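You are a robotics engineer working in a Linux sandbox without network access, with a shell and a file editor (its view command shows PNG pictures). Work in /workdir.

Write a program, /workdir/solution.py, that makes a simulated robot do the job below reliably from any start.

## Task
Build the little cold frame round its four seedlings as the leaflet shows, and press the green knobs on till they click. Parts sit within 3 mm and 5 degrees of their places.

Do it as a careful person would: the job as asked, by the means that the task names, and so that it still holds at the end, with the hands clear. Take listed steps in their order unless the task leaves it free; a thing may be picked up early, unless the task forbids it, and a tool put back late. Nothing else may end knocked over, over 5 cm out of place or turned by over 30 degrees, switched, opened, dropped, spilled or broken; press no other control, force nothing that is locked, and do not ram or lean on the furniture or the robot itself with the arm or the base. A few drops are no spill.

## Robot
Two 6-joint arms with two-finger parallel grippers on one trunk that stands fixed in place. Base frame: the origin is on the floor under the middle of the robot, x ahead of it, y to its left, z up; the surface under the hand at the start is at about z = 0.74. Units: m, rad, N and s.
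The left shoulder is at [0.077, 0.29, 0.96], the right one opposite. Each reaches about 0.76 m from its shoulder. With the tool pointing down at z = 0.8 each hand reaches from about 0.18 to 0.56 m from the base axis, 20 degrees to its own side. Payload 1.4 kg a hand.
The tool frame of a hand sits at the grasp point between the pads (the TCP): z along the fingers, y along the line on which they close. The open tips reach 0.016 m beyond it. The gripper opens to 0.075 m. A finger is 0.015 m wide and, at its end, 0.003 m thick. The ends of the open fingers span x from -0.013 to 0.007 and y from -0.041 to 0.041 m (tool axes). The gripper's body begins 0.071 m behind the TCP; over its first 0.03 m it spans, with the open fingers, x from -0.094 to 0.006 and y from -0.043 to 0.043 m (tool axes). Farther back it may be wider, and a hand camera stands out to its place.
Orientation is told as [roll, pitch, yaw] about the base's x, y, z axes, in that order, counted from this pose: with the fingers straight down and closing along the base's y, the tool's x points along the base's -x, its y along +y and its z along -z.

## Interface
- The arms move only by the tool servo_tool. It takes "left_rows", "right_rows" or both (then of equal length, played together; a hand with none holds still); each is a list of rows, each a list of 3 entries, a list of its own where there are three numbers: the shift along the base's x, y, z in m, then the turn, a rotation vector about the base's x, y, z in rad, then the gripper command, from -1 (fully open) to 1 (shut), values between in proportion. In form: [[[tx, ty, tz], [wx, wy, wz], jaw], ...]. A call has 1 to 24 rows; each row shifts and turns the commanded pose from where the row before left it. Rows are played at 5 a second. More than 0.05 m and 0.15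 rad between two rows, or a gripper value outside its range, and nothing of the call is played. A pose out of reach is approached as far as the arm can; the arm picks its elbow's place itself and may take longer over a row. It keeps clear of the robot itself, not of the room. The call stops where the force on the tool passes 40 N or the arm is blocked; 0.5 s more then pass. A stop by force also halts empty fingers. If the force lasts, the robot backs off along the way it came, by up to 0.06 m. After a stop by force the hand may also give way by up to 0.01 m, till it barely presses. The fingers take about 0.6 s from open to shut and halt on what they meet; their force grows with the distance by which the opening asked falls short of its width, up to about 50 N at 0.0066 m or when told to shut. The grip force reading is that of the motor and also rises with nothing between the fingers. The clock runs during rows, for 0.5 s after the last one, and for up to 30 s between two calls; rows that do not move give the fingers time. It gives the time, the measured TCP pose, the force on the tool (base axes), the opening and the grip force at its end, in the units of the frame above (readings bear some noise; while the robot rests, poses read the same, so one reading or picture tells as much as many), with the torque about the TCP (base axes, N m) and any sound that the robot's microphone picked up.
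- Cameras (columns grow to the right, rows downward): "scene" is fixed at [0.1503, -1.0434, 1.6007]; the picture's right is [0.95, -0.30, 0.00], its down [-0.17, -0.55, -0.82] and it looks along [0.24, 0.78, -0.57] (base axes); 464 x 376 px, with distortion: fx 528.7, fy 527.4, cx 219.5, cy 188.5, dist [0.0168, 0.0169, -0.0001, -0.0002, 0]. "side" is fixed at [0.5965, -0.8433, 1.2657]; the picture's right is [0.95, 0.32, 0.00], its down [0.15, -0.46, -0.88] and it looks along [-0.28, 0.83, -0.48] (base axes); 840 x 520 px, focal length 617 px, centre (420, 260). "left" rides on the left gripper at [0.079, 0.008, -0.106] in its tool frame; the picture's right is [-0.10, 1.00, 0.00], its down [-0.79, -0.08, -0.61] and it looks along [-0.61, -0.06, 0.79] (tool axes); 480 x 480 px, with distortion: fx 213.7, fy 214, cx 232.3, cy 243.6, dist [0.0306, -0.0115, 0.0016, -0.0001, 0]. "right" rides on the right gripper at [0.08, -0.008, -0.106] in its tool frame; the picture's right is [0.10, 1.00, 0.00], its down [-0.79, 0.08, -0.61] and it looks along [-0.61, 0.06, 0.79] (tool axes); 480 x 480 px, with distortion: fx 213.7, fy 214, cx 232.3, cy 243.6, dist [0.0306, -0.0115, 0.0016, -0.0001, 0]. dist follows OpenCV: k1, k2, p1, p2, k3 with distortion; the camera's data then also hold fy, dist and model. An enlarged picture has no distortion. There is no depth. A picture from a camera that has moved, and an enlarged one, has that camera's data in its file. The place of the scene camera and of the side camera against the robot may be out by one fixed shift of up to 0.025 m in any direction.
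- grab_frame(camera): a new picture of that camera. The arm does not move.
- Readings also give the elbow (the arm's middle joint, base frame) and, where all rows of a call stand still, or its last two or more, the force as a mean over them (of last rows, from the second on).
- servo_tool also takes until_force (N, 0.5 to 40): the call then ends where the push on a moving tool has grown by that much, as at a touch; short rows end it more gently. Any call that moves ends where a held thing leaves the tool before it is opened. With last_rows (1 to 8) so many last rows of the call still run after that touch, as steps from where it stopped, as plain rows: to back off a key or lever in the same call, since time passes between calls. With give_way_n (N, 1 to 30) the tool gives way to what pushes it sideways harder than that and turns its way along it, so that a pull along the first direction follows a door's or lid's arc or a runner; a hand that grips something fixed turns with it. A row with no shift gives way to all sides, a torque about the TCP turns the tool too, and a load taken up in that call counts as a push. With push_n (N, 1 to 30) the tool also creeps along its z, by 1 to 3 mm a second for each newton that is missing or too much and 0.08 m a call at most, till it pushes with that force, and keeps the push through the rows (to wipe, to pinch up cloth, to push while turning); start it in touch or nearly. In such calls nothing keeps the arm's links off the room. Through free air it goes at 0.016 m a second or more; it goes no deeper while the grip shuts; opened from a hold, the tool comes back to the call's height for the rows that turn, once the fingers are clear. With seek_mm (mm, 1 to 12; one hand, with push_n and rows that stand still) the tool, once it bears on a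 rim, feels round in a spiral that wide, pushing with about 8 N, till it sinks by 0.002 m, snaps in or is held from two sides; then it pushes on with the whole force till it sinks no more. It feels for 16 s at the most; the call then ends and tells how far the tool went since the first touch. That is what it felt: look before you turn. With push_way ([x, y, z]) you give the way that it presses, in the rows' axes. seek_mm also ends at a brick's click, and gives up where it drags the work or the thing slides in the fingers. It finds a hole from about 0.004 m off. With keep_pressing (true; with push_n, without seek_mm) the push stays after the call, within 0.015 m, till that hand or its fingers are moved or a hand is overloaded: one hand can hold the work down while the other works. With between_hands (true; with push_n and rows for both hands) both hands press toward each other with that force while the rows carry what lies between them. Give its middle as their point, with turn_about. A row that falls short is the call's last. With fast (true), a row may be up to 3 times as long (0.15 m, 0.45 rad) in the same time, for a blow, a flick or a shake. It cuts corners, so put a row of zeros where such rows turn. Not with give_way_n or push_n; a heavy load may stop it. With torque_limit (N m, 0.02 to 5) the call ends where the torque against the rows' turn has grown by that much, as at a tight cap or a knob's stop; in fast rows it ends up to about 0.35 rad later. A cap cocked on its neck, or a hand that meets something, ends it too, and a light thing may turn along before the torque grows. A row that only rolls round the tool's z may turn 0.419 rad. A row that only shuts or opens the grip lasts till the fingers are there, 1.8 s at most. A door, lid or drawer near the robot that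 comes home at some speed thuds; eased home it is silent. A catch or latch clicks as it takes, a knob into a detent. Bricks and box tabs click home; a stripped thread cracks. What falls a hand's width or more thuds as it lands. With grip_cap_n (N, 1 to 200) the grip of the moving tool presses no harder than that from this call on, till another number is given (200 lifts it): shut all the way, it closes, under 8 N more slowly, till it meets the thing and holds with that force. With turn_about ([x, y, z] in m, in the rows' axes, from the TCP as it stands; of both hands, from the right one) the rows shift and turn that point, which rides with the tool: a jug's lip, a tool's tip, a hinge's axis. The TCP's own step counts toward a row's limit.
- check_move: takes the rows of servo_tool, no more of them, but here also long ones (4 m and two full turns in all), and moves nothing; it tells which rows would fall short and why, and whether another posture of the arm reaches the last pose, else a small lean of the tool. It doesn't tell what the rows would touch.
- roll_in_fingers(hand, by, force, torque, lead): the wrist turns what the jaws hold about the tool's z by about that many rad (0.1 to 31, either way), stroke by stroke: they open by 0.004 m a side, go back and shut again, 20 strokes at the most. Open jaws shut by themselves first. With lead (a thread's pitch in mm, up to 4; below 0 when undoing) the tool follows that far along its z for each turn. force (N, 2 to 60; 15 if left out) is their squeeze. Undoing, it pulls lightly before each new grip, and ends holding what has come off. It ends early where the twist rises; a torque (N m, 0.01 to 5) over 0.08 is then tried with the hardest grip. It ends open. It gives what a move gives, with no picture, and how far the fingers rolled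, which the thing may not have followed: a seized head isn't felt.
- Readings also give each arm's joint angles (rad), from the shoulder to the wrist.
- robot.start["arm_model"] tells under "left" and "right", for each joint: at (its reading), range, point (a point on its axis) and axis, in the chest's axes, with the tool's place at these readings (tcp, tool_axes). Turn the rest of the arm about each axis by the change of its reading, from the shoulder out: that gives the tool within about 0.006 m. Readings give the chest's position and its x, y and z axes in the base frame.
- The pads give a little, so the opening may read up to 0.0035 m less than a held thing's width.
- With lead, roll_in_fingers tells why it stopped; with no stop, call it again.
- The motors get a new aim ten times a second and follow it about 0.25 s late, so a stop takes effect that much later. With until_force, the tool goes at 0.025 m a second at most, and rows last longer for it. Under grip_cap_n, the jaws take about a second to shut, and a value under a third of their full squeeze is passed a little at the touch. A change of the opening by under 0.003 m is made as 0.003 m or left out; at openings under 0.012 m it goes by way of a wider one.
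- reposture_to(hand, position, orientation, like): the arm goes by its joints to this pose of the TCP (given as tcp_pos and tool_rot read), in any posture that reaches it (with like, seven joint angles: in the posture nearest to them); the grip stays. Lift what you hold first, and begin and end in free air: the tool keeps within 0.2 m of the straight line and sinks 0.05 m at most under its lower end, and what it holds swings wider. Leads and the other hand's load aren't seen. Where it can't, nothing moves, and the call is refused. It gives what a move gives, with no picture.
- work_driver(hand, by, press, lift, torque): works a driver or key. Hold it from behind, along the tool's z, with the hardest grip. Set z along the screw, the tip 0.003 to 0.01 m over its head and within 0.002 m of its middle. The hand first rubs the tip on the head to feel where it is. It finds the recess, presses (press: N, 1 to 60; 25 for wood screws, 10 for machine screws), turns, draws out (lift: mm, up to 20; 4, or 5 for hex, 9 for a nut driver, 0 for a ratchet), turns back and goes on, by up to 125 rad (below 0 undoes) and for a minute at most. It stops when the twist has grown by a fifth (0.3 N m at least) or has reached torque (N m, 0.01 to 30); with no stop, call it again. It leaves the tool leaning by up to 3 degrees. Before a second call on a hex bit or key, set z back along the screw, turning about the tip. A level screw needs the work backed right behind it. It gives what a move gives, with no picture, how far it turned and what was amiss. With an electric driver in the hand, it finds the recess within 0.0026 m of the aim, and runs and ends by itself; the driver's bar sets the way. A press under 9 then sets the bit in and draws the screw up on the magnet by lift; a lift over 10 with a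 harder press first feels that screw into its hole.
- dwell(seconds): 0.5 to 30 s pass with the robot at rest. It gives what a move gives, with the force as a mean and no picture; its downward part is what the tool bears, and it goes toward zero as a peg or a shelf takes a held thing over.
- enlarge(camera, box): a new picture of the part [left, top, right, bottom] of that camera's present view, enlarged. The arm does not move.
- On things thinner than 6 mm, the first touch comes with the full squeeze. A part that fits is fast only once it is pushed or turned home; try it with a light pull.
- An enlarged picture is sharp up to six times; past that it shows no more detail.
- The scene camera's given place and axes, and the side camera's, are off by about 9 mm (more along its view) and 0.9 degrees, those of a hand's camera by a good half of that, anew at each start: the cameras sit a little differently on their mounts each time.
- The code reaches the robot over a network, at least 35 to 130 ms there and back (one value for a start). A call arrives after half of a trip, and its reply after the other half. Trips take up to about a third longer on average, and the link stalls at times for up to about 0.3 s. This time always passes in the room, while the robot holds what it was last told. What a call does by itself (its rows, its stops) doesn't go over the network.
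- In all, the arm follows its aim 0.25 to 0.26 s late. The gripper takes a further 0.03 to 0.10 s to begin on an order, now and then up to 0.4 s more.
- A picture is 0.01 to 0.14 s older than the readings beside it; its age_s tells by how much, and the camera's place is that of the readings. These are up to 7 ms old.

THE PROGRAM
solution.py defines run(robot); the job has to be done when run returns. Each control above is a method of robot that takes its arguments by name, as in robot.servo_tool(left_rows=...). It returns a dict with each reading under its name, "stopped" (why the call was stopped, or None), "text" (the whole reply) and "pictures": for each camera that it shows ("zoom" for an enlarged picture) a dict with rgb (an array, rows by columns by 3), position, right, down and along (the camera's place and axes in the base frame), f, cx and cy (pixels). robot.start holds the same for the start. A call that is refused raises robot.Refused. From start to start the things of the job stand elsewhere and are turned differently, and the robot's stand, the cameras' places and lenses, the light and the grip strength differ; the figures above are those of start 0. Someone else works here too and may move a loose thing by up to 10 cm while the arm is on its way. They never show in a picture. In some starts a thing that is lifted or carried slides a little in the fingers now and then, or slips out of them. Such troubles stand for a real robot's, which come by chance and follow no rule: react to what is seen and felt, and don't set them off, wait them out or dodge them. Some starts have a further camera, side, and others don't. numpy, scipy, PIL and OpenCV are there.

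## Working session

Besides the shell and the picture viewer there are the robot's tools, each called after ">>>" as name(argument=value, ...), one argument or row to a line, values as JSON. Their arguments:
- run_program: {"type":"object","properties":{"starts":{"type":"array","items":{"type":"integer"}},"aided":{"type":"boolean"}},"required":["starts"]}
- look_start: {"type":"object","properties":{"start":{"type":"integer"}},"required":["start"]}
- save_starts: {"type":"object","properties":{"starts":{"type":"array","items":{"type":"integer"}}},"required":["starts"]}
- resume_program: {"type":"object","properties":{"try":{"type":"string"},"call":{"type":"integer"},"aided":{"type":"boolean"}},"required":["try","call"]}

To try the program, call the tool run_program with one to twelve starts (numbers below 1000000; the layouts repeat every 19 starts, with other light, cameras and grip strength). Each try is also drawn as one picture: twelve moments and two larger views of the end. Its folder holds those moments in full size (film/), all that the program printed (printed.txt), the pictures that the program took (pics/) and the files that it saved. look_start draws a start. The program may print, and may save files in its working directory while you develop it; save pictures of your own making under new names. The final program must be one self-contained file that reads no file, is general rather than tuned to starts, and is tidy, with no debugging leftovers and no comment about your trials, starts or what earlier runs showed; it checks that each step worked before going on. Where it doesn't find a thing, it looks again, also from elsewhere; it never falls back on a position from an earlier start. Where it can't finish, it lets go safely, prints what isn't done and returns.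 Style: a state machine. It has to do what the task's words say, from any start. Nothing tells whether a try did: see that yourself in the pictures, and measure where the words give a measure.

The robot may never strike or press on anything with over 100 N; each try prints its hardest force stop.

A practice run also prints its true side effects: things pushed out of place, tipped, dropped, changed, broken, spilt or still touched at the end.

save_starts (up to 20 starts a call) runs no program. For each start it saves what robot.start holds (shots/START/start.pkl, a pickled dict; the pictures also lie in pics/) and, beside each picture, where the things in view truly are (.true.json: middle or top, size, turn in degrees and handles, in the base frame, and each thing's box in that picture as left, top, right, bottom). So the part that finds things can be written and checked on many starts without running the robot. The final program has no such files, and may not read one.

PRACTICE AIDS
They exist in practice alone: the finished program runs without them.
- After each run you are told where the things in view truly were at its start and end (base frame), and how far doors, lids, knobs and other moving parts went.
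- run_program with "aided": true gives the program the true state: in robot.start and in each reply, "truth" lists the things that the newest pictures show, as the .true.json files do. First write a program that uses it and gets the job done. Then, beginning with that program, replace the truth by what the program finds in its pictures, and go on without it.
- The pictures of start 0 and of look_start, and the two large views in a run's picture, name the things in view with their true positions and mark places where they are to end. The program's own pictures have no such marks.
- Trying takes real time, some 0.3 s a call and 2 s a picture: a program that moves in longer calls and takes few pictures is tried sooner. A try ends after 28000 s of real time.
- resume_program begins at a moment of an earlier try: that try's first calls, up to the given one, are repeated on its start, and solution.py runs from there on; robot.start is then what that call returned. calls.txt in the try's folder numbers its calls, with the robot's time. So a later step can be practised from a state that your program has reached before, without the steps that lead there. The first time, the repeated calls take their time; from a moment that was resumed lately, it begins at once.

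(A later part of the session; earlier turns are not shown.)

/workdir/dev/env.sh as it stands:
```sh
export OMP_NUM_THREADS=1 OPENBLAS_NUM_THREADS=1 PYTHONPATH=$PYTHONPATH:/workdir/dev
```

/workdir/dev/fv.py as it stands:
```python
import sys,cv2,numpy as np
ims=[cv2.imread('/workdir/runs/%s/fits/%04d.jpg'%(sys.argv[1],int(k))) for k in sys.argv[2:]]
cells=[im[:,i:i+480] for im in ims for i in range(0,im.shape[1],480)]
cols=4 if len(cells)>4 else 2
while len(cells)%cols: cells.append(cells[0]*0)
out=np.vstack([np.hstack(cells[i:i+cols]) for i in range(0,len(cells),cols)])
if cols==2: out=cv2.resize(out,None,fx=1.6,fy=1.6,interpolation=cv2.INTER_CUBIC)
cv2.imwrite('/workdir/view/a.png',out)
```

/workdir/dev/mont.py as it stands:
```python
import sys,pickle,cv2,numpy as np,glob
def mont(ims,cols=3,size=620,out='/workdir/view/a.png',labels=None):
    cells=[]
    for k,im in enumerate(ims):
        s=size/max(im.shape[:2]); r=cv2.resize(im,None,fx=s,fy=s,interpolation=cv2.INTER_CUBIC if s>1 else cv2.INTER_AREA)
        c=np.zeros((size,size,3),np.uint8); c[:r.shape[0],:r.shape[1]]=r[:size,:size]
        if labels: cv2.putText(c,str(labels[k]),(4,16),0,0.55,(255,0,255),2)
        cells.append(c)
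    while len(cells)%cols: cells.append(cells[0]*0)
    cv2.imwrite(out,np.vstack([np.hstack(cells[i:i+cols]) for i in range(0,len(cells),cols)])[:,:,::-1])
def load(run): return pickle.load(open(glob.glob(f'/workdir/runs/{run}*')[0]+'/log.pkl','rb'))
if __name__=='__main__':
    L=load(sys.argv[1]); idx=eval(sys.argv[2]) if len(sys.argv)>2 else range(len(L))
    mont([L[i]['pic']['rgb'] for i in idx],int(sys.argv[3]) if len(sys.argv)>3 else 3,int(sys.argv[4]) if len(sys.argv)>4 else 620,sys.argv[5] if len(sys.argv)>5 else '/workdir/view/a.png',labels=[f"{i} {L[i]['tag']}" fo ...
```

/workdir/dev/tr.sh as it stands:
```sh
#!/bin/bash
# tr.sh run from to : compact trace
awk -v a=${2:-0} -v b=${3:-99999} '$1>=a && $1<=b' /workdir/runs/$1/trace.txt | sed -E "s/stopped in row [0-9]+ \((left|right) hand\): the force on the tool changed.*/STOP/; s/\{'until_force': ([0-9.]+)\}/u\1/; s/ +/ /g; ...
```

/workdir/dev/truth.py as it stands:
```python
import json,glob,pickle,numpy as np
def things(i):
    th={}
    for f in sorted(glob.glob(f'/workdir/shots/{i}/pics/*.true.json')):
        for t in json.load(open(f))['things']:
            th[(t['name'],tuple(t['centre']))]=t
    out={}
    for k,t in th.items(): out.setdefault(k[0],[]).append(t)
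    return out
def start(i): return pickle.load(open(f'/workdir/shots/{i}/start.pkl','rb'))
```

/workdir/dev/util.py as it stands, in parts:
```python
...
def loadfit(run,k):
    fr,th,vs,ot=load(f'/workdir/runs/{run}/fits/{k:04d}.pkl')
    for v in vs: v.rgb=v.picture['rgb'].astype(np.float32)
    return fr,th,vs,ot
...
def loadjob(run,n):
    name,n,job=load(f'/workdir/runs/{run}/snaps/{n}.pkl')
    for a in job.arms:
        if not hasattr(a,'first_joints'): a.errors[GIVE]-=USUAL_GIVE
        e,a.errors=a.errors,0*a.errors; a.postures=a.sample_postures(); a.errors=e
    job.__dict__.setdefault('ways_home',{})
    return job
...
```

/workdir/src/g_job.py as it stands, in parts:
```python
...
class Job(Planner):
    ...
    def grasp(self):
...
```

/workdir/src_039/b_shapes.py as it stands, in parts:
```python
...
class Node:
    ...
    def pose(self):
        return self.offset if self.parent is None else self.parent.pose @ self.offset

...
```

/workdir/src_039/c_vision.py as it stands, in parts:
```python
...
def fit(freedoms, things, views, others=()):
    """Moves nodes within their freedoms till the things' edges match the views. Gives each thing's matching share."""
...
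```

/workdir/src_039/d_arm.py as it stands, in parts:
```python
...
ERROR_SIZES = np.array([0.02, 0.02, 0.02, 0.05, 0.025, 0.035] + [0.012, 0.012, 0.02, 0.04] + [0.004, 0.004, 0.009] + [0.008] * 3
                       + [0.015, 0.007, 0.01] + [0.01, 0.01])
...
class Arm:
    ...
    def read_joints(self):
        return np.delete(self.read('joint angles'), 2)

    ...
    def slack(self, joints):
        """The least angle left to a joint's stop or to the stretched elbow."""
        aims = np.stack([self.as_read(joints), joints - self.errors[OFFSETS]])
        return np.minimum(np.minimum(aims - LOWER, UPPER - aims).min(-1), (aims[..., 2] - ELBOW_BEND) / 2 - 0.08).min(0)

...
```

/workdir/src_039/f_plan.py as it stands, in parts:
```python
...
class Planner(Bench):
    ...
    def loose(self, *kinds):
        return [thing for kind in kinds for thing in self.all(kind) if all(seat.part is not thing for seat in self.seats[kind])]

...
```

>>> run_program(
  starts=[84,85,86,87,88,90,91,92,93,94,95,96],
)

```text
start 84: the program ran to its end; ended at 1230 s after 871 calls; force stops 0; side effects: none; picture: runs/043_start84/film.png
truly, at the start (base frame, m): frame base middle [0.44, 0.17, 0.751], turned -90.0 degrees; potted seedling middle [0.281, -0.294, 0.776], turned 114.0 degrees; potted seedling middle [0.411, -0.307, 0.776], turned 103.0 degrees; potted seedling middle [0.58, 0.183, 0.776], turned -65.0 degrees; potted seedling middle [0.629, -0.28, 0.776], turned 132.0 degrees; corner post middle [0.525, -0.054, 0.814], turned 164.0 degrees; corner post middle [0.51, -0.108, 0.814], turned 74.0 degrees; corner post middle [0.495, -0.162, 0.814], turned 164.0 degrees; corner post middle [0.48, -0.216, 0.814], turned 74.0 degrees; short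 pane middle [0.475, 0.482, 0.791], turned -95.0 degrees; short pane middle [0.515, 0.479, 0.791], turned -95.0 degrees; long pane middle [0.555, 0.475, 0.791], turned -95.0 degrees; long pane middle [0.594, 0.472, 0.791], turned -95.0 degrees; top frame middle [0.348, 0.446, 0.748], turned -89.0 degrees; frame lid middle [0.31, -0.027, 0.755], turned 22.0 degrees; frame lid middle [0.327, -0.176, 0.755], turned -10.0 degrees
truly, at the end (base frame, m): frame base middle [0.44, 0.17, 0.751], turned -90.0 degrees; potted seedling middle [0.411, 0.213, 0.788], turned 99.0 degrees; potted seedling middle [0.471, 0.129, 0.788], turned 88.0 degrees; potted seedling middle [0.47, 0.212, 0.788], turned -51.0 degrees; potted seedling middle [0.411, 0.128, 0.788], turned 177.0 degrees; corner post middle [0.505, 0.075, 0.814], turned 90.0 degrees; corner post middle [0.164, 0.066, 0.057], turned 36.0 degrees; corner post middle [0.375, 0.265, 0.814], turned -90.0 degrees; corner post middle [0.505, 0.265, 0.814], turned -180.0 degrees; short pane middle [0.475, 0.482, 0.791], turned -95.0 degrees; short pane middle [0.515, 0.479, 0.791], turned -95.0 degrees; long pane middle [0.555, 0.475, 0.791], turned -95.0 degrees; long pane middle [0.594, 0.472, 0.791], turned -95.0 degrees; top frame middle [0.329, 0.454, 0.748], turned -90.0 degrees; frame lid middle [0.31, -0.027, 0.755], turned 22.0 degrees; frame lid middle [0.327, -0.176, 0.755], turned -10.0 degrees
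321 carry trouble: the post can not be brought to its place as it is held
505 grasp trouble: the post is not where it should be
564 survey trouble: a post is not to be found
614 survey trouble: a knob is not to be found
672 choose trouble: no grasp gets the fallen post up
705 choose trouble: no grasp gets the fallen post up
738 choose trouble: no grasp gets the fallen post up
771 choose trouble: no grasp gets the fallen post up
804 choose trouble: no grasp gets the fallen post up
837 choose trouble: no grasp gets the fallen post up
870 choose trouble: no grasp gets the fallen post up
Stopped, since no grasp gets the fallen post up.
Not done: 1 x post, 2 x short pane, 2 x long pane, 1 x frame, 4 x knob, 2 x lid.
done {'pot': 4, 'post': 3, 'short pane': 0, 'long pane': 0, 'frame': 0, 'knob': 0, 'lid': 0} real 1837 cpu 266

start 85: the program ran to its end; ended at 1305 s after 1017 calls; force stops 0; side effects: none; picture: runs/043_start85/film.png
truly, at the start (base frame, m): frame base middle [0.459, 0.136, 0.751], turned -89.0 degrees; potted seedling middle [0.618, 0.076, 0.776], turned 178.0 degrees; potted seedling middle [0.741, -0.093, 0.776], turned -166.0 degrees; potted seedling middle [0.471, -0.355, 0.776], turned -17.0 degrees; potted seedling middle [0.441, -0.262, 0.776], turned -74.0 degrees; corner post middle [0.546, -0.071, 0.814], turned 177.0 degrees; corner post middle [0.543, -0.127, 0.814], turned 87.0 degrees; corner post middle [0.54, -0.183, 0.814], turned 177.0 degrees; corner post middle [0.537, -0.239, 0.814], turned 87.0 degrees; short pane middle [0.478, 0.379, 0.791], turned -89.0 degrees; short pane middle [0.518, 0.379, 0.791], turned -89.0 degrees; long pane middle [0.558, 0.38, 0.791], turned -89.0 degrees; long pane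 middle [0.598, 0.38, 0.791], turned -89.0 degrees; top frame middle [0.343, 0.401, 0.748], turned -99.0 degrees; frame lid middle [0.345, -0.07, 0.755], turned -99.0 degrees; frame lid middle [0.322, -0.183, 0.755], turned -82.0 degrees
truly, at the end (base frame, m): frame base middle [0.459, 0.136, 0.751], turned -89.0 degrees; potted seedling middle [0.488, 0.178, 0.788], turned -136.0 degrees; potted seedling middle [0.429, 0.179, 0.788], turned -150.0 degrees; potted seedling middle [0.431, 0.095, 0.788], turned 57.0 degrees; potted seedling middle [0.489, 0.095, 0.788], turned -57.0 degrees; corner post middle [0.522, 0.232, 0.814], turned -178.0 degrees; corner post middle [0.526, 0.043, 0.814], turned 91.0 degrees; corner post middle [0.392, 0.23, 0.814], turned -90.0 degrees; corner post middle [0.396, 0.04, 0.814], turned 1.0 degrees; short pane middle [0.461, 0.042, 0.807], turned -179.0 degrees; short pane middle [0.458, 0.231, 0.807], turned -179.0 degrees; long pane middle [0.394, 0.135, 0.807], turned 91.0 degrees; long pane middle [0.524, 0.137, 0.807], turned 91.0 degrees; top frame middle [0.459, 0.136, 0.862], turned -89.0 degrees; frame lid middle [0.457, 0.181, 0.88], turned -89.0 degrees; frame lid middle [0.459, 0.091, 0.88], turned -89.0 degrees
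129 grasp trouble: the pot is not where it should be
done {'pot': 4, 'post': 4, 'short pane': 2, 'long pane': 2, 'frame': 1, 'knob': 4, 'lid': 2} real 2175 cpu 353

start 86: the program ran to its end; ended at 1484 s after 1126 calls; force stops 0; side effects: none; picture: runs/043_start86/film.png
truly, at the start (base frame, m): frame base middle [0.456, 0.16, 0.751], turned 82.0 degrees; potted seedling middle [0.404, -0.264, 0.776], turned -26.0 degrees; potted seedling middle [0.564, -0.281, 0.776], turned 167.0 degrees; potted seedling middle [0.31, -0.348, 0.776], turned 0.0 degrees; potted seedling middle [0.305, -0.219, 0.776], turned -28.0 degrees; corner post middle [0.559, -0.009, 0.814], turned -178.0 degrees; corner post middle [0.561, -0.065, 0.814], turned 92.0 degrees; corner post middle [0.563, -0.121, 0.814], turned -178.0 degrees; corner post middle [0.564, -0.177, 0.814], turned 92.0 degrees; short pane middle [0.502, 0.417, 0.791], turned -82.0 degrees; short pane middle [0.541, 0.423, 0.791], turned -82.0 degrees; long pane middle [0.581, 0.429, 0.791], turned -82.0 degrees; long pane middle [0.621, 0.435, 0.791], turned -82.0 degrees; top frame middle [0.357, 0.461, 0.748], turned 76.0 degrees; frame lid middle [0.347, -0.035, 0.755], turned -92.0 degrees; frame lid middle [0.391, -0.128, 0.755], turned -84.0 degrees
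truly, at the end (base frame, m): frame base middle [0.442, 0.153, 0.751], turned 90.0 degrees; potted seedling middle [0.473, 0.11, 0.788], turned 79.0 degrees; potted seedling middle [0.412, 0.109, 0.788], turned -165.0 degrees; potted seedling middle [0.413, 0.193, 0.788], turned -9.0 degrees; potted seedling middle [0.472, 0.195, 0.788], turned 17.0 degrees; corner post middle [0.507, 0.057, 0.814], turned 89.0 degrees; corner post middle [0.508, 0.247, 0.814], turned -180.0 degrees; corner post middle [0.378, 0.248, 0.814], turned -90.0 degrees; corner post middle [0.377, 0.058, 0.814], turned -1.0 degrees; short pane middle [0.442, 0.057, 0.807], turned 180.0 degrees; short pane middle [0.443, 0.247, 0.807], turned 179.0 degrees; long pane middle [0.378, 0.153, 0.807], turned 89.0 degrees; long pane middle [0.508, 0.152, 0.807], turned 89.0 degrees; top frame middle [0.442, 0.153, 0.862], turned 90.0 degrees; frame lid middle [0.441, 0.109, 0.88], turned -90.0 degrees; frame lid middle [0.442, 0.198, 0.88], turned -90.0 degrees
27 wake trouble: the base is not to be seen
170 grasp trouble: the pot is not where it should be
378 insert trouble: the post does not go in
done {'pot': 4, 'post': 4, 'short pane': 2, 'long pane': 2, 'frame': 1, 'knob': 4, 'lid': 2} real 2435 cpu 414

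start 87: the program ran to its end; ended at 1056 s after 803 calls; force stops 0; side effects: none; picture: runs/043_start87/film.png
truly, at the start (base frame, m): frame base middle [0.402, 0.148, 0.751], turned 2.0 degrees; potted seedling middle [0.49, 0.009, 0.776], turned -110.0 degrees; potted seedling middle [0.748, -0.264, 0.776], turned -77.0 degrees; potted seedling middle [0.467, -0.395, 0.776], turned -51.0 degrees; potted seedling middle [0.282, -0.283, 0.776], turned 165.0 degrees; corner post middle [0.487, -0.09, 0.814], turned -172.0 degrees; corner post middle [0.495, -0.146, 0.814], turned 98.0 degrees; corner post middle [0.502, -0.201, 0.814], turned -172.0 degrees; corner post middle [0.51, -0.256, 0.814], turned 98.0 degrees; short pane middle [0.491, 0.4, 0.791], turned -101.0 degrees; short pane middle [0.53, 0.392, 0.791], turned -101.0 degrees; long pane middle [0.569, 0.385, 0.791], turned -101.0 degrees; long pane middle [0.609, 0.377, 0.791], turned -101.0 degrees; top frame middle [0.35, 0.399, 0.748], turned -84.0 degrees; frame lid middle [0.386, -0.276, 0.755], turned 93.0 degrees; frame lid middle [0.34, -0.122, 0.755], turned -72.0 degrees
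truly, at the end (base frame, m): frame base middle [0.402, 0.148, 0.751], turned 2.0 degrees; potted seedling middle [0.443, 0.178, 0.788], turned -109.0 degrees; potted seedling middle [0.446, 0.12, 0.788], turned 15.0 degrees; potted seedling middle [0.362, 0.117, 0.788], turned 27.0 degrees; potted seedling middle [0.36, 0.176, 0.788], turned -59.0 degrees; corner post middle [0.495, 0.216, 0.814], turned -178.0 degrees; corner post middle [0.499, 0.086, 0.814], turned 92.0 degrees; corner post middle [0.305, 0.209, 0.814], turned -88.0 degrees; corner post middle [0.31, 0.079, 0.814], turned 2.0 degrees; short pane middle [0.497, 0.152, 0.807], turned 92.0 degrees; short pane middle [0.308, 0.144, 0.807], turned 92.0 degrees; long pane middle [0.401, 0.213, 0.807], turned -178.0 degrees; long pane middle [0.405, 0.083, 0.807], turned -178.0 degrees; top frame middle [0.402, 0.148, 0.862], turned -178.0 degrees; frame lid middle [0.358, 0.146, 0.88], turned -178.0 degrees; frame lid middle [0.447, 0.15, 0.88], turned 2.0 degrees
done {'pot': 4, 'post': 4, 'short pane': 2, 'long pane': 2, 'frame': 1, 'knob': 4, 'lid': 2} real 1972 cpu 308

start 88: the program ran to its end; ended at 1261 s after 948 calls; force stops 0; side effects: none; picture: runs/043_start88/film.png
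truly, at the start (base frame, m): frame base middle [0.448, 0.042, 0.751], turned -2.0 degrees; potted seedling middle [0.63, -0.011, 0.776], turned 107.0 degrees; potted seedling middle [0.452, -0.379, 0.776], turned -97.0 degrees; potted seedling middle [0.533, -0.456, 0.776], turned -111.0 degrees; potted seedling middle [0.373, -0.46, 0.776], turned -58.0 degrees; corner post middle [0.511, -0.139, 0.814], turned -150.0 degrees; corner post middle [0.54, -0.188, 0.814], turned 120.0 degrees; corner post middle [0.568, -0.236, 0.814], turned -150.0 degrees; corner post middle [0.596, -0.284, 0.814], turned 120.0 degrees; short pane middle [0.51, 0.319, 0.791], turned -93.0 degrees; short pane middle [0.55, 0.317, 0.791], turned -93.0 degrees; long pane middle [0.59, 0.315, 0.791], turned -93.0 degrees; long pane middle [0.63, 0.312, 0.791], turned -93.0 degrees; top frame middle [0.372, 0.338, 0.748], turned -89.0 degrees; frame lid middle [0.344, -0.178, 0.755], turned -73.0 degrees; frame lid middle [0.345, -0.297, 0.755], turned -83.0 degrees
truly, at the end (base frame, m): frame base middle [0.435, 0.041, 0.751], turned 6.0 degrees; potted seedling middle [0.392, 0.069, 0.788], turned 83.0 degrees; potted seedling middle [0.474, 0.076, 0.788], turned -77.0 degrees; potted seedling middle [0.398, 0.008, 0.788], turned -60.0 degrees; potted seedling middle [0.479, 0.015, 0.788], turned 7.0 degrees; corner post middle [0.347, -0.033, 0.814], turned 4.0 degrees; corner post middle [0.524, 0.116, 0.814], turned -175.0 degrees; corner post middle [0.335, 0.097, 0.814], turned -84.0 degrees; corner post middle [0.537, -0.014, 0.814], turned 96.0 degrees; short pane middle [0.53, 0.051, 0.807], turned 95.0 degrees; short pane middle [0.341, 0.033, 0.807], turned 96.0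 degrees; long pane middle [0.429, 0.106, 0.807], turned -174.0 degrees; long pane middle [0.443, -0.023, 0.807], turned -174.0 degrees; top frame middle [0.436, 0.042, 0.862], turned -174.0 degrees; frame lid middle [0.48, 0.047, 0.88], turned 5.0 degrees; frame lid middle [0.391, 0.037, 0.88], turned 6.0 degrees
done {'pot': 4, 'post': 4, 'short pane': 2, 'long pane': 2, 'frame': 1, 'knob': 4, 'lid': 2} real 2276 cpu 355

start 90: the program ran to its end; ended at 1237 s after 883 calls; force stops 0; side effects: none; picture: runs/043_start90/film.png
truly, at the start (base frame, m): frame base middle [0.446, 0.173, 0.751], turned -88.0 degrees; potted seedling middle [0.678, -0.044, 0.776], turned 73.0 degrees; potted seedling middle [0.602, 0.117, 0.776], turned 134.0 degrees; potted seedling middle [0.297, -0.264, 0.776], turned 179.0 degrees; potted seedling middle [0.466, -0.242, 0.776], turned 81.0 degrees; corner post middle [0.531, 0.007, 0.814], turned 179.0 degrees; corner post middle [0.53, -0.049, 0.814], turned 89.0 degrees; corner post middle [0.529, -0.105, 0.814], turned 179.0 degrees; corner post middle [0.529, -0.161, 0.814], turned 89.0 degrees; short pane middle [0.484, 0.454, 0.791], turned -90.0 degrees; short pane middle [0.524, 0.455, 0.791], turned -90.0 degrees; long pane middle [0.564, 0.455, 0.791], turned -90.0 degrees; long pane middle [0.604, 0.455, 0.791], turned -90.0 degrees; top frame middle [0.348, 0.449, 0.748], turned -92.0 degrees; frame lid middle [0.386, -0.017, 0.755], turned -100.0 degrees; frame lid middle [0.304, -0.141, 0.755], turned 97.0 degrees
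truly, at the end (base frame, m): frame base middle [0.447, 0.173, 0.751], turned -88.0 degrees; potted seedling middle [0.479, 0.134, 0.788], turned 106.0 degrees; potted seedling middle [0.414, 0.214, 0.788], turned -149.0 degrees; potted seedling middle [0.474, 0.216, 0.788], turned -88.0 degrees; potted seedling middle [0.417, 0.131, 0.788], turned 128.0 degrees; corner post middle [0.378, 0.265, 0.814], turned -88.0 degrees; corner post middle [0.515, 0.08, 0.814], turned 92.0 degrees; corner post middle [0.508, 0.27, 0.814], turned -178.0 degrees; corner post middle [0.385, 0.075, 0.814], turned 2.0 degrees; short pane middle [0.45, 0.078, 0.807], turned -178.0 degrees; short pane middle [0.443, 0.268, 0.807], turned -178.0 degrees; long pane middle [0.382, 0.17, 0.807], turned 92.0 degrees; long pane middle [0.512, 0.175, 0.807], turned 92.0 degrees; top frame middle [0.446, 0.173, 0.862], turned -88.0 degrees; frame lid middle [0.445, 0.217, 0.88], turned -88.0 degrees; frame lid middle [0.447, 0.128, 0.88], turned 92.0 degrees
780 grasp trouble: the lid is not where it should be
done {'pot': 4, 'post': 4, 'short pane': 2, 'long pane': 2, 'frame': 1, 'knob': 4, 'lid': 2} real 2104 cpu 324

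start 91: the program ran to its end; ended at 840 s after 531 calls; force stops 0; side effects: none; picture: runs/043_start91/film.png
truly, at the start (base frame, m): frame base middle [0.434, 0.161, 0.751], turned -83.0 degrees; potted seedling middle [0.752, -0.027, 0.776], turned -171.0 degrees; potted seedling middle [0.453, -0.103, 0.776], turned -23.0 degrees; potted seedling middle [0.427, -0.193, 0.776], turned -155.0 degrees; potted seedling middle [0.391, -0.326, 0.776], turned 97.0 degrees; corner post middle [0.543, -0.02, 0.814], turned 175.0 degrees; corner post middle [0.538, -0.076, 0.814], turned 85.0 degrees; corner post middle [0.534, -0.132, 0.814], turned 175.0 degrees; corner post middle [0.529, -0.187, 0.814], turned 85.0 degrees; short pane middle [0.496, 0.446, 0.791], turned -81.0 degrees; short pane middle [0.536, 0.452, 0.791], turned -81.0 degrees; long pane middle [0.575, 0.459, 0.791], turned -81.0 degrees; long pane middle [0.615, 0.465, 0.791], turned -81.0 degrees; top frame middle [0.355, 0.484, 0.748], turned -93.0 degrees; frame lid middle [0.317, -0.03, 0.755], turned -91.0 degrees; frame lid middle [0.302, -0.171, 0.755], turned -82.0 degrees
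truly, at the end (base frame, m): frame base middle [0.434, 0.161, 0.751], turned -83.0 degrees; potted seedling middle [0.752, -0.027, 0.776], turned -171.0 degrees; potted seedling middle [0.457, 0.206, 0.788], turned -32.0 degrees; potted seedling middle [0.41, 0.115, 0.788], turned -89.0 degrees; potted seedling middle [0.469, 0.124, 0.788], turned 89.0 degrees; corner post middle [0.543, -0.02, 0.814], turned 175.0 degrees; corner post middle [0.538, -0.076, 0.814], turned 85.0 degrees; corner post middle [0.534, -0.132, 0.814], turned 175.0 degrees; corner post middle [0.529, -0.187, 0.814], turned 85.0 degrees; short pane middle [0.496, 0.446, 0.791], turned -81.0 degrees; short pane middle [0.536, 0.452, 0.791], turned -81.0 degrees; long pane middle [0.575, 0.459, 0.791], turned -81.0 degrees; long pane middle [0.615, 0.465, 0.791], turned -81.0 degrees; top frame middle [0.355, 0.484, 0.748], turned -93.0 degrees; frame lid middle [0.317, -0.03, 0.755], turned -91.0 degrees; frame lid middle [0.302, -0.171, 0.755], turned -82.0 degrees
168 grasp trouble: the right hand does not get round the pot
226 choose trouble: no grasp gets a pot to its place
257 choose trouble: no grasp gets a pot to its place
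291 choose trouble: no grasp gets a pot to its place
325 choose trouble: no grasp gets a pot to its place
359 choose trouble: no grasp gets a pot to its place
393 choose trouble: no grasp gets a pot to its place
427 choose trouble: no grasp gets a pot to its place
461 choose trouble: no grasp gets a pot to its place
495 choose trouble: no grasp gets a pot to its place
529 choose trouble: no grasp gets a pot to its place
Stopped, since no grasp gets a pot to its place.
Not done: 1 x pot, 4 x post, 2 x short pane, 2 x long pane, 1 x frame, 4 x knob, 2 x lid.
done {'pot': 3, 'post': 0, 'short pane': 0, 'long pane': 0, 'frame': 0, 'knob': 0, 'lid': 0} real 1020 cpu 147

start 92: the program ran to its end; ended at 974 s after 737 calls; force stops 0; side effects: none; picture: runs/043_start92/film.png
truly, at the start (base frame, m): frame base middle [0.429, 0.036, 0.751], turned -177.0 degrees; potted seedling middle [0.402, -0.134, 0.776], turned -78.0 degrees; potted seedling middle [0.371, -0.323, 0.776], turned -18.0 degrees; potted seedling middle [0.369, -0.226, 0.776], turned 72.0 degrees; potted seedling middle [0.259, -0.411, 0.776], turned 162.0 degrees; corner post middle [0.514, -0.116, 0.814], turned 179.0 degrees; corner post middle [0.513, -0.172, 0.814], turned 89.0 degrees; corner post middle [0.512, -0.228, 0.814], turned 179.0 degrees; corner post middle [0.511, -0.284, 0.814], turned 89.0 degrees; short pane middle [0.432, 0.255, 0.791], turned -92.0 degrees; short pane middle [0.472, 0.254, 0.791], turned -92.0 degrees; long pane middle [0.511, 0.252, 0.791], turned -92.0 degrees; long pane middle [0.551, 0.251, 0.791], turned -92.0 degrees; top frame middle [0.309, 0.309, 0.748], turned -88.0 degrees; frame lid middle [0.268, -0.123, 0.755],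 turned 84.0 degrees; frame lid middle [0.268, -0.228, 0.755], turned -96.0 degrees
truly, at the end (base frame, m): frame base middle [0.429, 0.036, 0.751], turned -177.0 degrees; potted seedling middle [0.388, 0.005, 0.788], turned 0.0 degrees; potted seedling middle [0.385, 0.063, 0.788], turned -29.0 degrees; potted seedling middle [0.473, 0.008, 0.788], turned 61.0 degrees; potted seedling middle [0.47, 0.069, 0.788], turned -45.0 degrees; corner post middle [0.52, 0.106, 0.814], turned -177.0 degrees; corner post middle [0.337, -0.034, 0.814], turned 4.0 degrees; corner post middle [0.33, 0.096, 0.814], turned -87.0 degrees; corner post middle [0.527, -0.024, 0.814], turned 93.0 degrees; short pane middle [0.523, 0.041, 0.807], turned -87.0 degrees; short pane middle [0.333, 0.031, 0.807], turned -87.0 degrees; long pane middle [0.432, -0.029, 0.807], turned 3.0 degrees; long pane middle [0.426, 0.102, 0.807], turned 3.0 degrees; top frame middle [0.428, 0.036, 0.862], turned -177.0 degrees; frame lid middle [0.472, 0.039, 0.88], turned 3.0 degrees; frame lid middle [0.384, 0.035, 0.88], turned 3.0 degrees
done {'pot': 4, 'post': 4, 'short pane': 2, 'long pane': 2, 'frame': 1, 'knob': 4, 'lid': 2} real 1820 cpu 277

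start 93: the program ran to its end; ended at 1304 s after 1043 calls; force stops 0; side effects: none; picture: runs/043_start93/film.png
truly, at the start (base frame, m): frame base middle [0.489, 0.064, 0.751], turned -89.0 degrees; potted seedling middle [0.554, -0.385, 0.776], turned -47.0 degrees; potted seedling middle [0.461, -0.32, 0.776], turned -139.0 degrees; potted seedling middle [0.665, 0.059, 0.776], turned -13.0 degrees; potted seedling middle [0.37, -0.325, 0.776], turned -151.0 degrees; corner post middle [0.599, -0.104, 0.814], turned -172.0 degrees; corner post middle [0.607, -0.159, 0.814], turned 98.0 degrees; corner post middle [0.614, -0.215, 0.814], turned -172.0 degrees; corner post middle [0.622, -0.27, 0.814], turned 98.0 degrees; short pane middle [0.524, 0.274, 0.791], turned -73.0 degrees; short pane middle [0.562, 0.285, 0.791], turned -73.0 degrees; long pane middle [0.601, 0.297, 0.791], turned -73.0 degrees; long pane middle [0.639, 0.308, 0.791], turned -73.0 degrees; top frame middle [0.382, 0.368, 0.748], turned -95.0 degrees; frame lid middle [0.413, -0.125, 0.755], turned -77.0 degrees; frame lid middle [0.361, -0.227, 0.755], turned -94.0 degrees
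truly, at the end (base frame, m): frame base middle [0.466, 0.065, 0.751], turned -81.0 degrees; potted seedling middle [0.442, 0.017, 0.788], turned -9.0 degrees; potted seedling middle [0.431, 0.102, 0.788], turned -85.0 degrees; potted seedling middle [0.49, 0.111, 0.788], turned -79.0 degrees; potted seedling middle [0.503, 0.027, 0.788], turned -173.0 degrees; corner post middle [0.516, 0.168, 0.814], turned -170.0 degrees; corner post middle [0.417, -0.039, 0.814], turned 9.0 degrees; corner post middle [0.388, 0.149, 0.814], turned -83.0 degrees; corner post middle [0.545, -0.02, 0.814], turned 99.0 degrees; short pane middle [0.481, -0.029, 0.807], turned 9.0 degrees; short pane middle [0.452, 0.158, 0.807], turned 9.0 degrees; long pane middle [0.403, 0.054, 0.807], turned -81.0 degrees; long pane middle [0.531, 0.074, 0.807], turned -81.0 degrees; top frame middle [0.466, 0.064, 0.862], turned -81.0 degrees; frame lid middle [0.473, 0.021, 0.88], turned -81.0 degrees; frame lid middle [0.46, 0.108, 0.88], turned -81.0 degrees
966 grasp trouble: the lid is not where it should be
done {'pot': 4, 'post': 4, 'short pane': 2, 'long pane': 2, 'frame': 1, 'knob': 4, 'lid': 2} real 2323 cpu 382

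start 94: the program ran to its end; ended at 1288 s after 1027 calls; force stops 0; side effects: none; picture: runs/043_start94/film.png
truly, at the start (base frame, m): frame base middle [0.443, 0.17, 0.751], turned -75.0 degrees; potted seedling middle [0.689, -0.199, 0.776], turned -45.0 degrees; potted seedling middle [0.427, -0.125, 0.776], turned -27.0 degrees; potted seedling middle [0.561, -0.296, 0.776], turned -134.0 degrees; potted seedling middle [0.339, -0.232, 0.776], turned 58.0 degrees; corner post middle [0.534, -0.02, 0.814], turned 175.0 degrees; corner post middle [0.529, -0.076, 0.814], turned 85.0 degrees; corner post middle [0.524, -0.132, 0.814], turned 175.0 degrees; corner post middle [0.52, -0.187, 0.814], turned 85.0 degrees; short pane middle [0.466, 0.423, 0.791], turned -83.0 degrees; short pane middle [0.505, 0.428, 0.791], turned -83.0 degrees; long pane middle [0.545, 0.432, 0.791], turned -83.0 degrees; long pane middle [0.585, 0.437, 0.791], turned -83.0 degrees; top frame middle [0.33, 0.438, 0.748], turned -91.0 degrees; frame lid middle [0.453, -0.293, 0.755], turned 1.0 degrees; frame lid middle [0.312, -0.101, 0.755], turned -158.0 degrees
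truly, at the end (base frame, m): frame base middle [0.444, 0.17, 0.751], turned -75.0 degrees; potted seedling middle [0.483, 0.137, 0.788], turned 15.0 degrees; potted seedling middle [0.403, 0.203, 0.788], turned 17.0 degrees; potted seedling middle [0.424, 0.122, 0.788], turned -89.0 degrees; potted seedling middle [0.463, 0.217, 0.788], turned 72.0 degrees; corner post middle [0.53, 0.094, 0.814], turned 104.0 degrees; corner post middle [0.404, 0.062, 0.814], turned 15.0 degrees; corner post middle [0.357, 0.246, 0.814], turned -76.0 degrees; corner post middle [0.483, 0.278, 0.814], turned -164.0 degrees; short pane middle [0.468, 0.079, 0.807], turned -166.0 degrees; short pane middle [0.42, 0.262, 0.807], turned -166.0 degrees; long pane middle [0.38, 0.154, 0.807], turned 104.0 degrees; long pane middle [0.507, 0.187, 0.807], turned 105.0 degrees; top frame middle [0.444, 0.17, 0.862], turned -75.0 degrees; frame lid middle [0.456, 0.127, 0.88], turned 105.0 degrees; frame lid middle [0.433, 0.213, 0.88], turned -76.0 degrees
done {'pot': 4, 'post': 4, 'short pane': 2, 'long pane': 2, 'frame': 1, 'knob': 4, 'lid': 2} real 2301 cpu 353

start 95: the program ran to its end; ended at 1103 s after 845 calls; force stops 0; side effects: none; picture: runs/043_start95/film.png
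truly, at the start (base frame, m): frame base middle [0.434, 0.069, 0.751], turned -81.0 degrees; potted seedling middle [0.565, -0.408, 0.776], turned 4.0 degrees; potted seedling middle [0.555, -0.266, 0.776], turned 143.0 degrees; potted seedling middle [0.723, -0.251, 0.776], turned -22.0 degrees; potted seedling middle [0.365, -0.383, 0.776], turned 34.0 degrees; corner post middle [0.425, -0.125, 0.814], turned -166.0 degrees; corner post middle [0.438, -0.179, 0.814], turned 104.0 degrees; corner post middle [0.452, -0.234, 0.814], turned -166.0 degrees; corner post middle [0.466, -0.288, 0.814], turned 104.0 degrees; short pane middle [0.516, 0.361, 0.791], turned -91.0 degrees; short pane middle [0.556, 0.36, 0.791], turned -91.0 degrees; long pane middle [0.596, 0.36, 0.791], turned -91.0 degrees; long pane middle [0.636, 0.359, 0.791], turned -91.0 degrees; top frame middle [0.354, 0.36, 0.748], turned -88.0 degrees; frame lid middle [0.301, -0.135, 0.755], turned -85.0 degrees; frame lid middle [0.317, -0.232, 0.755], turned -85.0 degrees
truly, at the end (base frame, m): frame base middle [0.434, 0.069, 0.751], turned -81.0 degrees; potted seedling middle [0.412, 0.022, 0.788], turned 57.0 degrees; potted seedling middle [0.456, 0.116, 0.788], turned -42.0 degrees; potted seedling middle [0.472, 0.033, 0.788], turned 77.0 degrees; potted seedling middle [0.398, 0.105, 0.788], turned 43.0 degrees; corner post middle [0.483, 0.173, 0.814], turned -170.0 degrees; corner post middle [0.386, -0.036, 0.814], turned 9.0 degrees; corner post middle [0.355, 0.152, 0.814], turned -79.0 degrees; corner post middle [0.514, -0.014, 0.814], turned 100.0 degrees; short pane middle [0.45, -0.025, 0.807], turned -170.0 degrees; short pane middle [0.419, 0.163, 0.807], turned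 -171.0 degrees; long pane middle [0.371, 0.059, 0.807], turned 99.0 degrees; long pane middle [0.499, 0.079, 0.807], turned 99.0 degrees; top frame middle [0.434, 0.069, 0.862], turned -80.0 degrees; frame lid middle [0.426, 0.113, 0.88], turned -80.0 degrees; frame lid middle [0.441, 0.025, 0.88], turned -80.0 degrees
done {'pot': 4, 'post': 4, 'short pane': 2, 'long pane': 2, 'frame': 1, 'knob': 4, 'lid': 2} real 1917 cpu 281

start 96: the program ran to its end; ended at 1303 s after 995 calls; force stops 0; side effects: none; picture: runs/043_start96/film.png
truly, at the start (base frame, m): frame base middle [0.456, 0.121, 0.751], turned -91.0 degrees; potted seedling middle [0.489, -0.288, 0.776], turned -95.0 degrees; potted seedling middle [0.687, -0.217, 0.776], turned -49.0 degrees; potted seedling middle [0.296, -0.261, 0.776], turned -7.0 degrees; potted seedling middle [0.393, -0.256, 0.776], turned -18.0 degrees; corner post middle [0.512, -0.052, 0.814], turned -173.0 degrees; corner post middle [0.519, -0.107, 0.814], turned 97.0 degrees; corner post middle [0.526, -0.163, 0.814], turned -173.0 degrees; corner post middle [0.532, -0.218, 0.814], turned 97.0 degrees; short pane middle [0.473, 0.392, 0.791], turned -98.0 degrees; short pane middle [0.512, 0.386, 0.791], turned -98.0 degrees; long pane middle [0.552, 0.381, 0.791], turned -98.0 degrees; long pane middle [0.592, 0.375, 0.791], turned -98.0 degrees; top frame middle [0.329, 0.396, 0.748], turned -80.0 degrees; frame lid middle [0.34, -0.062, 0.755], turned -86.0 degrees; frame lid middle [0.28, -0.159, 0.755], turned 92.0 degrees
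truly, at the end (base frame, m): frame base middle [0.456, 0.121, 0.751], turned -91.0 degrees; potted seedling middle [0.487, 0.079, 0.788], turned -51.0 degrees; potted seedling middle [0.428, 0.164, 0.788], turned -81.0 degrees; potted seedling middle [0.488, 0.162, 0.788], turned 38.0 degrees; potted seedling middle [0.427, 0.08, 0.788], turned 100.0 degrees; corner post middle [0.523, 0.215, 0.814], turned 179.0 degrees; corner post middle [0.39, 0.027, 0.814], turned -1.0 degrees; corner post middle [0.392, 0.217, 0.814], turned -91.0 degrees; corner post middle [0.52, 0.025, 0.814], turned 89.0 degrees; short pane middle [0.455, 0.026, 0.807], turned 179.0 degrees; short pane middle [0.458, 0.215, 0.807], turned 179.0 degrees; long pane middle [0.392, 0.122, 0.807], turned 89.0 degrees; long pane middle [0.521, 0.119, 0.807], turned 89.0 degrees; top frame middle [0.456, 0.121, 0.862], turned -91.0 degrees; frame lid middle [0.456, 0.166, 0.88], turned -91.0 degrees; frame lid middle [0.455, 0.076, 0.88], turned 89.0 degrees
143 grasp trouble: the pot is not where it should be
done {'pot': 4, 'post': 4, 'short pane': 2, 'long pane': 2, 'frame': 1, 'knob': 4, 'lid': 2} real 2256 cpu 378
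```

```bash
cd /workdir; for s in 84 85 86 87 88 90 91 92 93 94 95 96; do echo -n "$s: snaps $(grep -c "'snap'" runs/043_start$s/trace.txt) pops $(grep -c "pop" runs/043_start$s/trace.txt) left $(grep -c "left the tool" runs/043_start$s/trace.txt); "; done; echo; W=170 bash dev/tr.sh 043_start84 305 345 | head -70
```

```text
84: snaps 0 pops 0 left 0; 85: snaps 4 pops 0 left 0; 86: snaps 4 pops 0 left 0; 87: snaps 4 pops 0 left 0; 88: snaps 4 pops 0 left 0; 90: snaps 4 pops 0 left 0; 91: snaps 0 pops 0 left 0; 92: snaps 4 pops 0 left 0; 93: snaps 4 pops 0 left 0; 94: snaps 4 pops 0 left 0; 95: snaps 4 pops 0 left 0; 96: snaps 4 pops 0 left 0; 
306 fit 76 measure post [0.8 0.94] base 0.4/0.0 hand 0.9/0.1 hand 0.2/0.3 post 0.8/0.4
306 off [0.43 0.18 0.63] [-0.09 -0.02 -0.34] miss 0.5
306 STATE choose
306 STATE grasp left post [ 510.89 -111.36 761.78] to [505. 262. 762.] tilt 40
309 fit 77 sight post [0.8 0.95 0.71 0. ] post 0.9/0.1 hand 0.5/0.1 post 1.0/1.7
310 l 3 rows u12 at [509.8, -105.6, 819.8] F [-0.2, 1.2, 0.1] w 39.9 g 0.1 
311 l 1 rows u12 at [511.4, -105.0, 818.8] F [-2.6, 2.0, 0.4] w 39.9 g 0.1 
312 l 1 rows u12 at [514.3, -107.3, 819.3] F [-2.3, 3.3, -0.4] w 39.9 g 0.1 
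313 l 1 rows u12 at [511.1, -105.4, 814.9] F [2.3, -1.6, -0.9] w 39.9 g 0.0 
314 fit 78 sight post [0.87 0.77 0.72 0. ] post 0.3/0.0 hand 0.4/0.1 post 0.7/2.5
315 l 1 rows u12 at [512.0, -106.6, 820.2] F [2.4, -3.1, 0.0] w 39.9 g 0.1 
316 l 1 rows u12 at [512.6, -107.0, 819.9] F [1.4, -2.7, -0.4] w 39.9 g 0.0 
317 l 1 rows u12 at [512.4, -108.0, 820.3] F [1.5, -1.3, 0.0] w 39.9 g 0.1 
318 fit 79 sight post [0.83 0.78 0.71 0. ] post 0.3/0.0 hand 0.1/0.3 post 0.6/1.7
319 l 1 rows {'grip_cap_n': 200} at [512.0, -107.8, 819.7] F [2.1, -3.1, 1.8] w 21.3 g 52.6 
320 STATE carry
321 fit 80 carry post [0.72] post 1.0/1.1
321 TROUBLE the post can not be brought to its place as it is held
321 STATE recover
322 l 1 rows {} at [513.1, -106.0, 872.4] F [0.8, -1.0, -1.4] w 21.3 g 52.8 
323 STATE carry
324 fit 81 carry post [0.77] post 0.4/0.4
326 STATE insert
328 fit 82 measure post [0.82 0.73 0.74 0.84] post 0.7/0.2 hand 0.9/0.1 hand 1.5/0.2 post 1.3/1.5
328 off [-2.08 2.38 60.17] [-0.21 -0.58 0.19] miss 3.1
329 l 3 rows u10 at [513.3, -109.2, 843.3] F [0.2, 0.3, 0.7] w 21.3 g 52.9 
330 l 1 rows u10 at [513.4, -108.6, 839.8] F [-2.3, 3.1, 0.2] w 21.3 g 53.1 
331 l 1 rows u10 at [513.1, -109.1, 837.6] F [-1.5, 2.1, 0.2] w 21.3 g 53.3 
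332 l 1 rows u10 at [514.5, -110.4, 839.2] F [-2.3, 0.8, 0.5] w 21.3 g 53.0 
334 fit 83 measure post [0.79 0.67 0.71 0.81] post 0.2/0.0 hand 0.5/0.2 hand 0.4/0.1 post 0.4/0.6
334 off [ 1.21 -2.82 21.05] [-0.28 -0.28 -0.24] miss 3.2
335 l 1 rows u10 at [512.4, -107.1, 833.7] F [1.1, -2.1, -1.0] w 21.3 g 52.8 
336 l 1 rows u10 at [513.5, -108.6, 835.7] F [-2.1, 2.7, -0.9] w 21.3 g 53.2 
338 fit 84 measure post [0.78 0.65 0.68 0.82] post 0.5/0.0 hand 1.3/0.2 hand 0.6/0.1 post 0.4/0.4
338 off [-0. -0.97 17.64] [ 0.09 -0.04 -0.12] miss 1.0
339 l 1 rows u8 at [514.1, -108.6, 833.1] F [-0.3, 0.2, 1.3] w 21.3 g 53.2 STOP
341 fit 85 measure post [0.77 0.64 0.71 0.82] post 0.3/0.0 hand 0.8/0.1 hand 0.3/0.0 post 0.5/0.6
341 off [ 0.2 -0.56 14.74] [ 0.28 -0.04 -0.1 ] miss 0.6
344 fit 86 measure post [0.78 0.64 0.72 0.82] post 0.3/0.0 hand 0.8/0.1 hand 0.3/0.1 post 0.3/0.4
344 off [ 0.26 -0.55 17.48] [ 0.28 -0.04 0.04] miss 0.6
345 l 1 rows u8 at [512.7, -106.9, 828.2] F [-2.4, 2.8, 0.5] w 21.3 g 52.9 
```

```bash
cd /workdir; W=170 bash dev/tr.sh 043_start91 140 172 | head -50
```

```text
140 fit 35 measure pot [0.75 0.93] base 0.4/0.1 hand 0.9/0.1 hand 0.8/0.2 pot 0.4/0.5
140 off [ 0.93 -2.38 8.26] [-0.45 -0.17 0.07] miss 2.6
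141 r 1 rows u10 at [406.2, 125.8, 819.5] F [-0.3, -0.2, -0.7] w 44.5 g 9.7 
142 r 1 rows u10 at [406.3, 126.3, 820.8] F [0.3, 0.0, -1.3] w 44.5 g 9.9 
143 r 1 rows u10 at [405.0, 126.2, 820.6] F [0.4, 0.9, -0.8] w 44.5 g 9.4 
145 fit 36 measure pot [0.61 0.92] base 0.4/0.0 hand 0.8/0.2 hand 0.9/0.1 pot 0.9/0.9
145 off [ 1.61 -0.48 14.81] [-0.86 -0.27 -0.1 ] miss 1.7
146 r 1 rows u8 at [404.3, 125.8, 812.2] F [0.2, -0.3, 0.8] w 44.5 g 9.8 
147 r 1 rows u8 at [405.0, 127.1, 805.2] F [0.2, -0.5, 5.9] w 44.5 g 9.7 
149 fit 37 measure pot [0.7 0.92] base 0.2/0.0 hand 0.6/0.1 hand 1.4/0.2 pot 1.7/1.4
149 off [ 1.46 -0.07 0.67] [-0.88 0.52 -0.15] miss 1.5
149 STATE release
150 r 1 rows {} at [404.7, 126.5, 802.2] F [-1.1, -2.3, 0.2] w 52.4 g 0.1 
151 STATE verify
153 fit 38 measure pot [0.92 0.95] base 0.1/0.0 hand 0.3/0.1 hand 0.5/0.1 pot 1.5/0.0
153 off [ 1.48 -0.02 0.24] [ 0.02 -0.01 -0. ] miss 1.5
153 STATE choose
153 STATE grasp right pot [751.06 -28. 740. ] to [397. 199. 752.] tilt 64
155 fit 39 sight pot [0.85] hand 3.3/0.4 pot 2.8/0.1
156 r 4 rows u12 at [735.0, -24.7, 803.6] F [-2.7, -1.1, 0.5] w 62.4 g 0.0 
157 r 1 rows u12 at [737.0, -24.6, 805.6] F [0.6, 0.6, 0.8] w 62.4 g 0.0 
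158 r 1 rows u12 at [735.6, -24.5, 801.7] F [2.7, 1.5, 0.2] w 62.4 g 0.2 
159 r 1 rows u12 at [736.3, -22.3, 805.4] F [-3.2, -2.2, 0.8] w 62.4 g 0.1 
160 fit 40 sight pot [0.47] hand 3.3/0.3 pot 2.9/0.0
161 r 1 rows u12 at [742.1, -21.0, 805.7] F [-4.0, -1.7, 1.0] w 62.4 g 0.0 
162 r 1 rows u12 at [741.7, -21.1, 805.1] F [-4.0, -2.7, 1.2] w 62.4 g 0.0 
163 fit 41 sight pot [0.47] hand 2.0/0.4 pot 3.1/0.0
164 r 1 rows u12 at [744.9, -20.5, 804.6] F [-1.0, -0.4, 0.9] w 62.4 g 0.0 
165 r 1 rows u12 at [745.2, -21.2, 803.9] F [-1.9, -1.0, 0.7] w 62.4 g 0.0 
166 r 1 rows u12 at [745.1, -20.7, 803.4] F [-1.8, -0.8, 0.3] w 62.4 g 0.1 
167 r 1 rows u12 at [745.9, -21.3, 801.8] F [2.2, 1.1, 3.2] w 62.4 g 0.1 
168 fit 42 sight pot [0.54] hand 3.9/0.3 pot 3.2/0.0
168 TROUBLE the right hand does not get round the pot
168 STATE recover
169 r 1 rows {} at [745.8, -21.4, 801.4] F [0.7, 0.2, 2.0] w 62.4 g 0.1 
170 r 1 rows {} at [745.8, -21.4, 801.4] F [1.3, 1.7, 1.2] w 62.4 g 0.0 
171 STATE choose
171 STATE survey
```

```bash
cd /workdir/dev; . ./env.sh; python fv.py 043_start91 39 40 41 42; head -12 ../runs/043_start91/trace.txt | cut -c1-220; cat > w3.py <<'EOF'
from util import *
for k in (39,40,41,42):
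    fr,th,vs,ot=loadfit('043_start91',k)
    a=th[0].pose[:3,3]*1000; h=vs[0].parent.pose[:3,3]*1000
    s=fit(fr,th,vs,ot)
    print(k,'pot',a,'->',th[0].pose[:3,3]*1000,'hand',h,'->',vs[0].parent.pose[:3,3]*1000,s)
j=loadjob('043_start91',153); print(j.move.grasp[:3,3]*1000)
for a in j.arms: print(a.errors/ERROR_SIZES)
j=loadjob('043_start91',168); a=j.move.arm; print(a.joints,a.read_joints(),a.slack(a.joints))
j=loadjob('043_start91',226); print([t.pose[:3,3]*1000 for t in j.loose('pot')], j.base.pose[:3,3]*1000)
EOF
python w3.py
```

```text
   0    0.0 STATE wake
   6    9.2     l 1 rows {} at [273.1, 165.4, 1074.4] F [0.8, 0.1, 0.0] w 75.0 g 0.1  
  10   11.2   calibrate [0.6 0.6] [433.18 163.35]
  20   31.0   calibrate [1.7 1.3 0.9 1.3 2.  2.  0.7] [430.86 161.88]
  25   42.3     r 1 rows {} at [416.4, -47.4, 1029.7] F [-2.4, -1.3, -2.0] w 75.0 g 0.0  
  29   44.6   calibrate [1.8 1.3 1.  1.4 2.  1.9 0.7 1.2 1.1] [432.29 162.12]
  39   63.0   calibrate [1.8 1.3 1.  1.4 2.  1.9 0.7 1.6 1.3 1.1 0.4 1.1 1.3 1.4] [431.87 161.02]
  40   69.4 STATE survey
  59  101.4   JUMP 1 find_again base [0.67] 0.3/0.3 [431.57 160.96 762.  ] [0. 0. 1.]
  59  101.4   spot leaflet [[688.0, 238.0]]
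  59  101.4   spot frame [[355.0, 486.0]]
  59  101.4   spot post rack [[532.0, -105.0]]
39 pot [751.06 -28.   740.  ] -> [750.83 -25.22 740.29] hand [734.55 -31.66 850.99] -> [734.12 -32.26 847.82] [0.85]
40 pot [750.83 -25.22 740.29] -> [753.24 -23.63 740.33] hand [734.46 -27.53 790.41] -> [733.09 -28.91 787.7 ] [0.47]
41 pot [753.24 -23.63 740.33] -> [756.26 -23.07 740.33] hand [737.48 -27.39 788.31] -> [735.98 -27.53 787.06] [0.47]
42 pot [756.26 -23.07 740.33] -> [759.33 -22.15 740.38] hand [739.06 -28.45 785.45] -> [737.14 -29.08 782.15] [0.54]
[-17.16  -4.6   46.02]
[ 0.08  0.23 -0.45  0.78  0.47 -0.39 -0.58  0.13  0.62  0.12  0.35  0.09 -0.69  0.46 -1.08  0.45  0.38 -0.17 -0.59 -0.16 -1.42]
[ 0.21  0.02  0.66  0.86 -0.02 -0.94 -0.15  0.27  0.01 -0.42 -0.71 -0.19 -1.07 -0.46 -0.4  -0.33  0.69  0.06 -0.47 -0.51 -1.58]
[0.41 1.64 0.26 0.14 1.7  0.07] [0.41 1.59 0.3  0.07 1.71 0.11] -0.07862390364748106
[array([759.33, -22.15, 740.38])] [433.26 160.72 762.  ]
```

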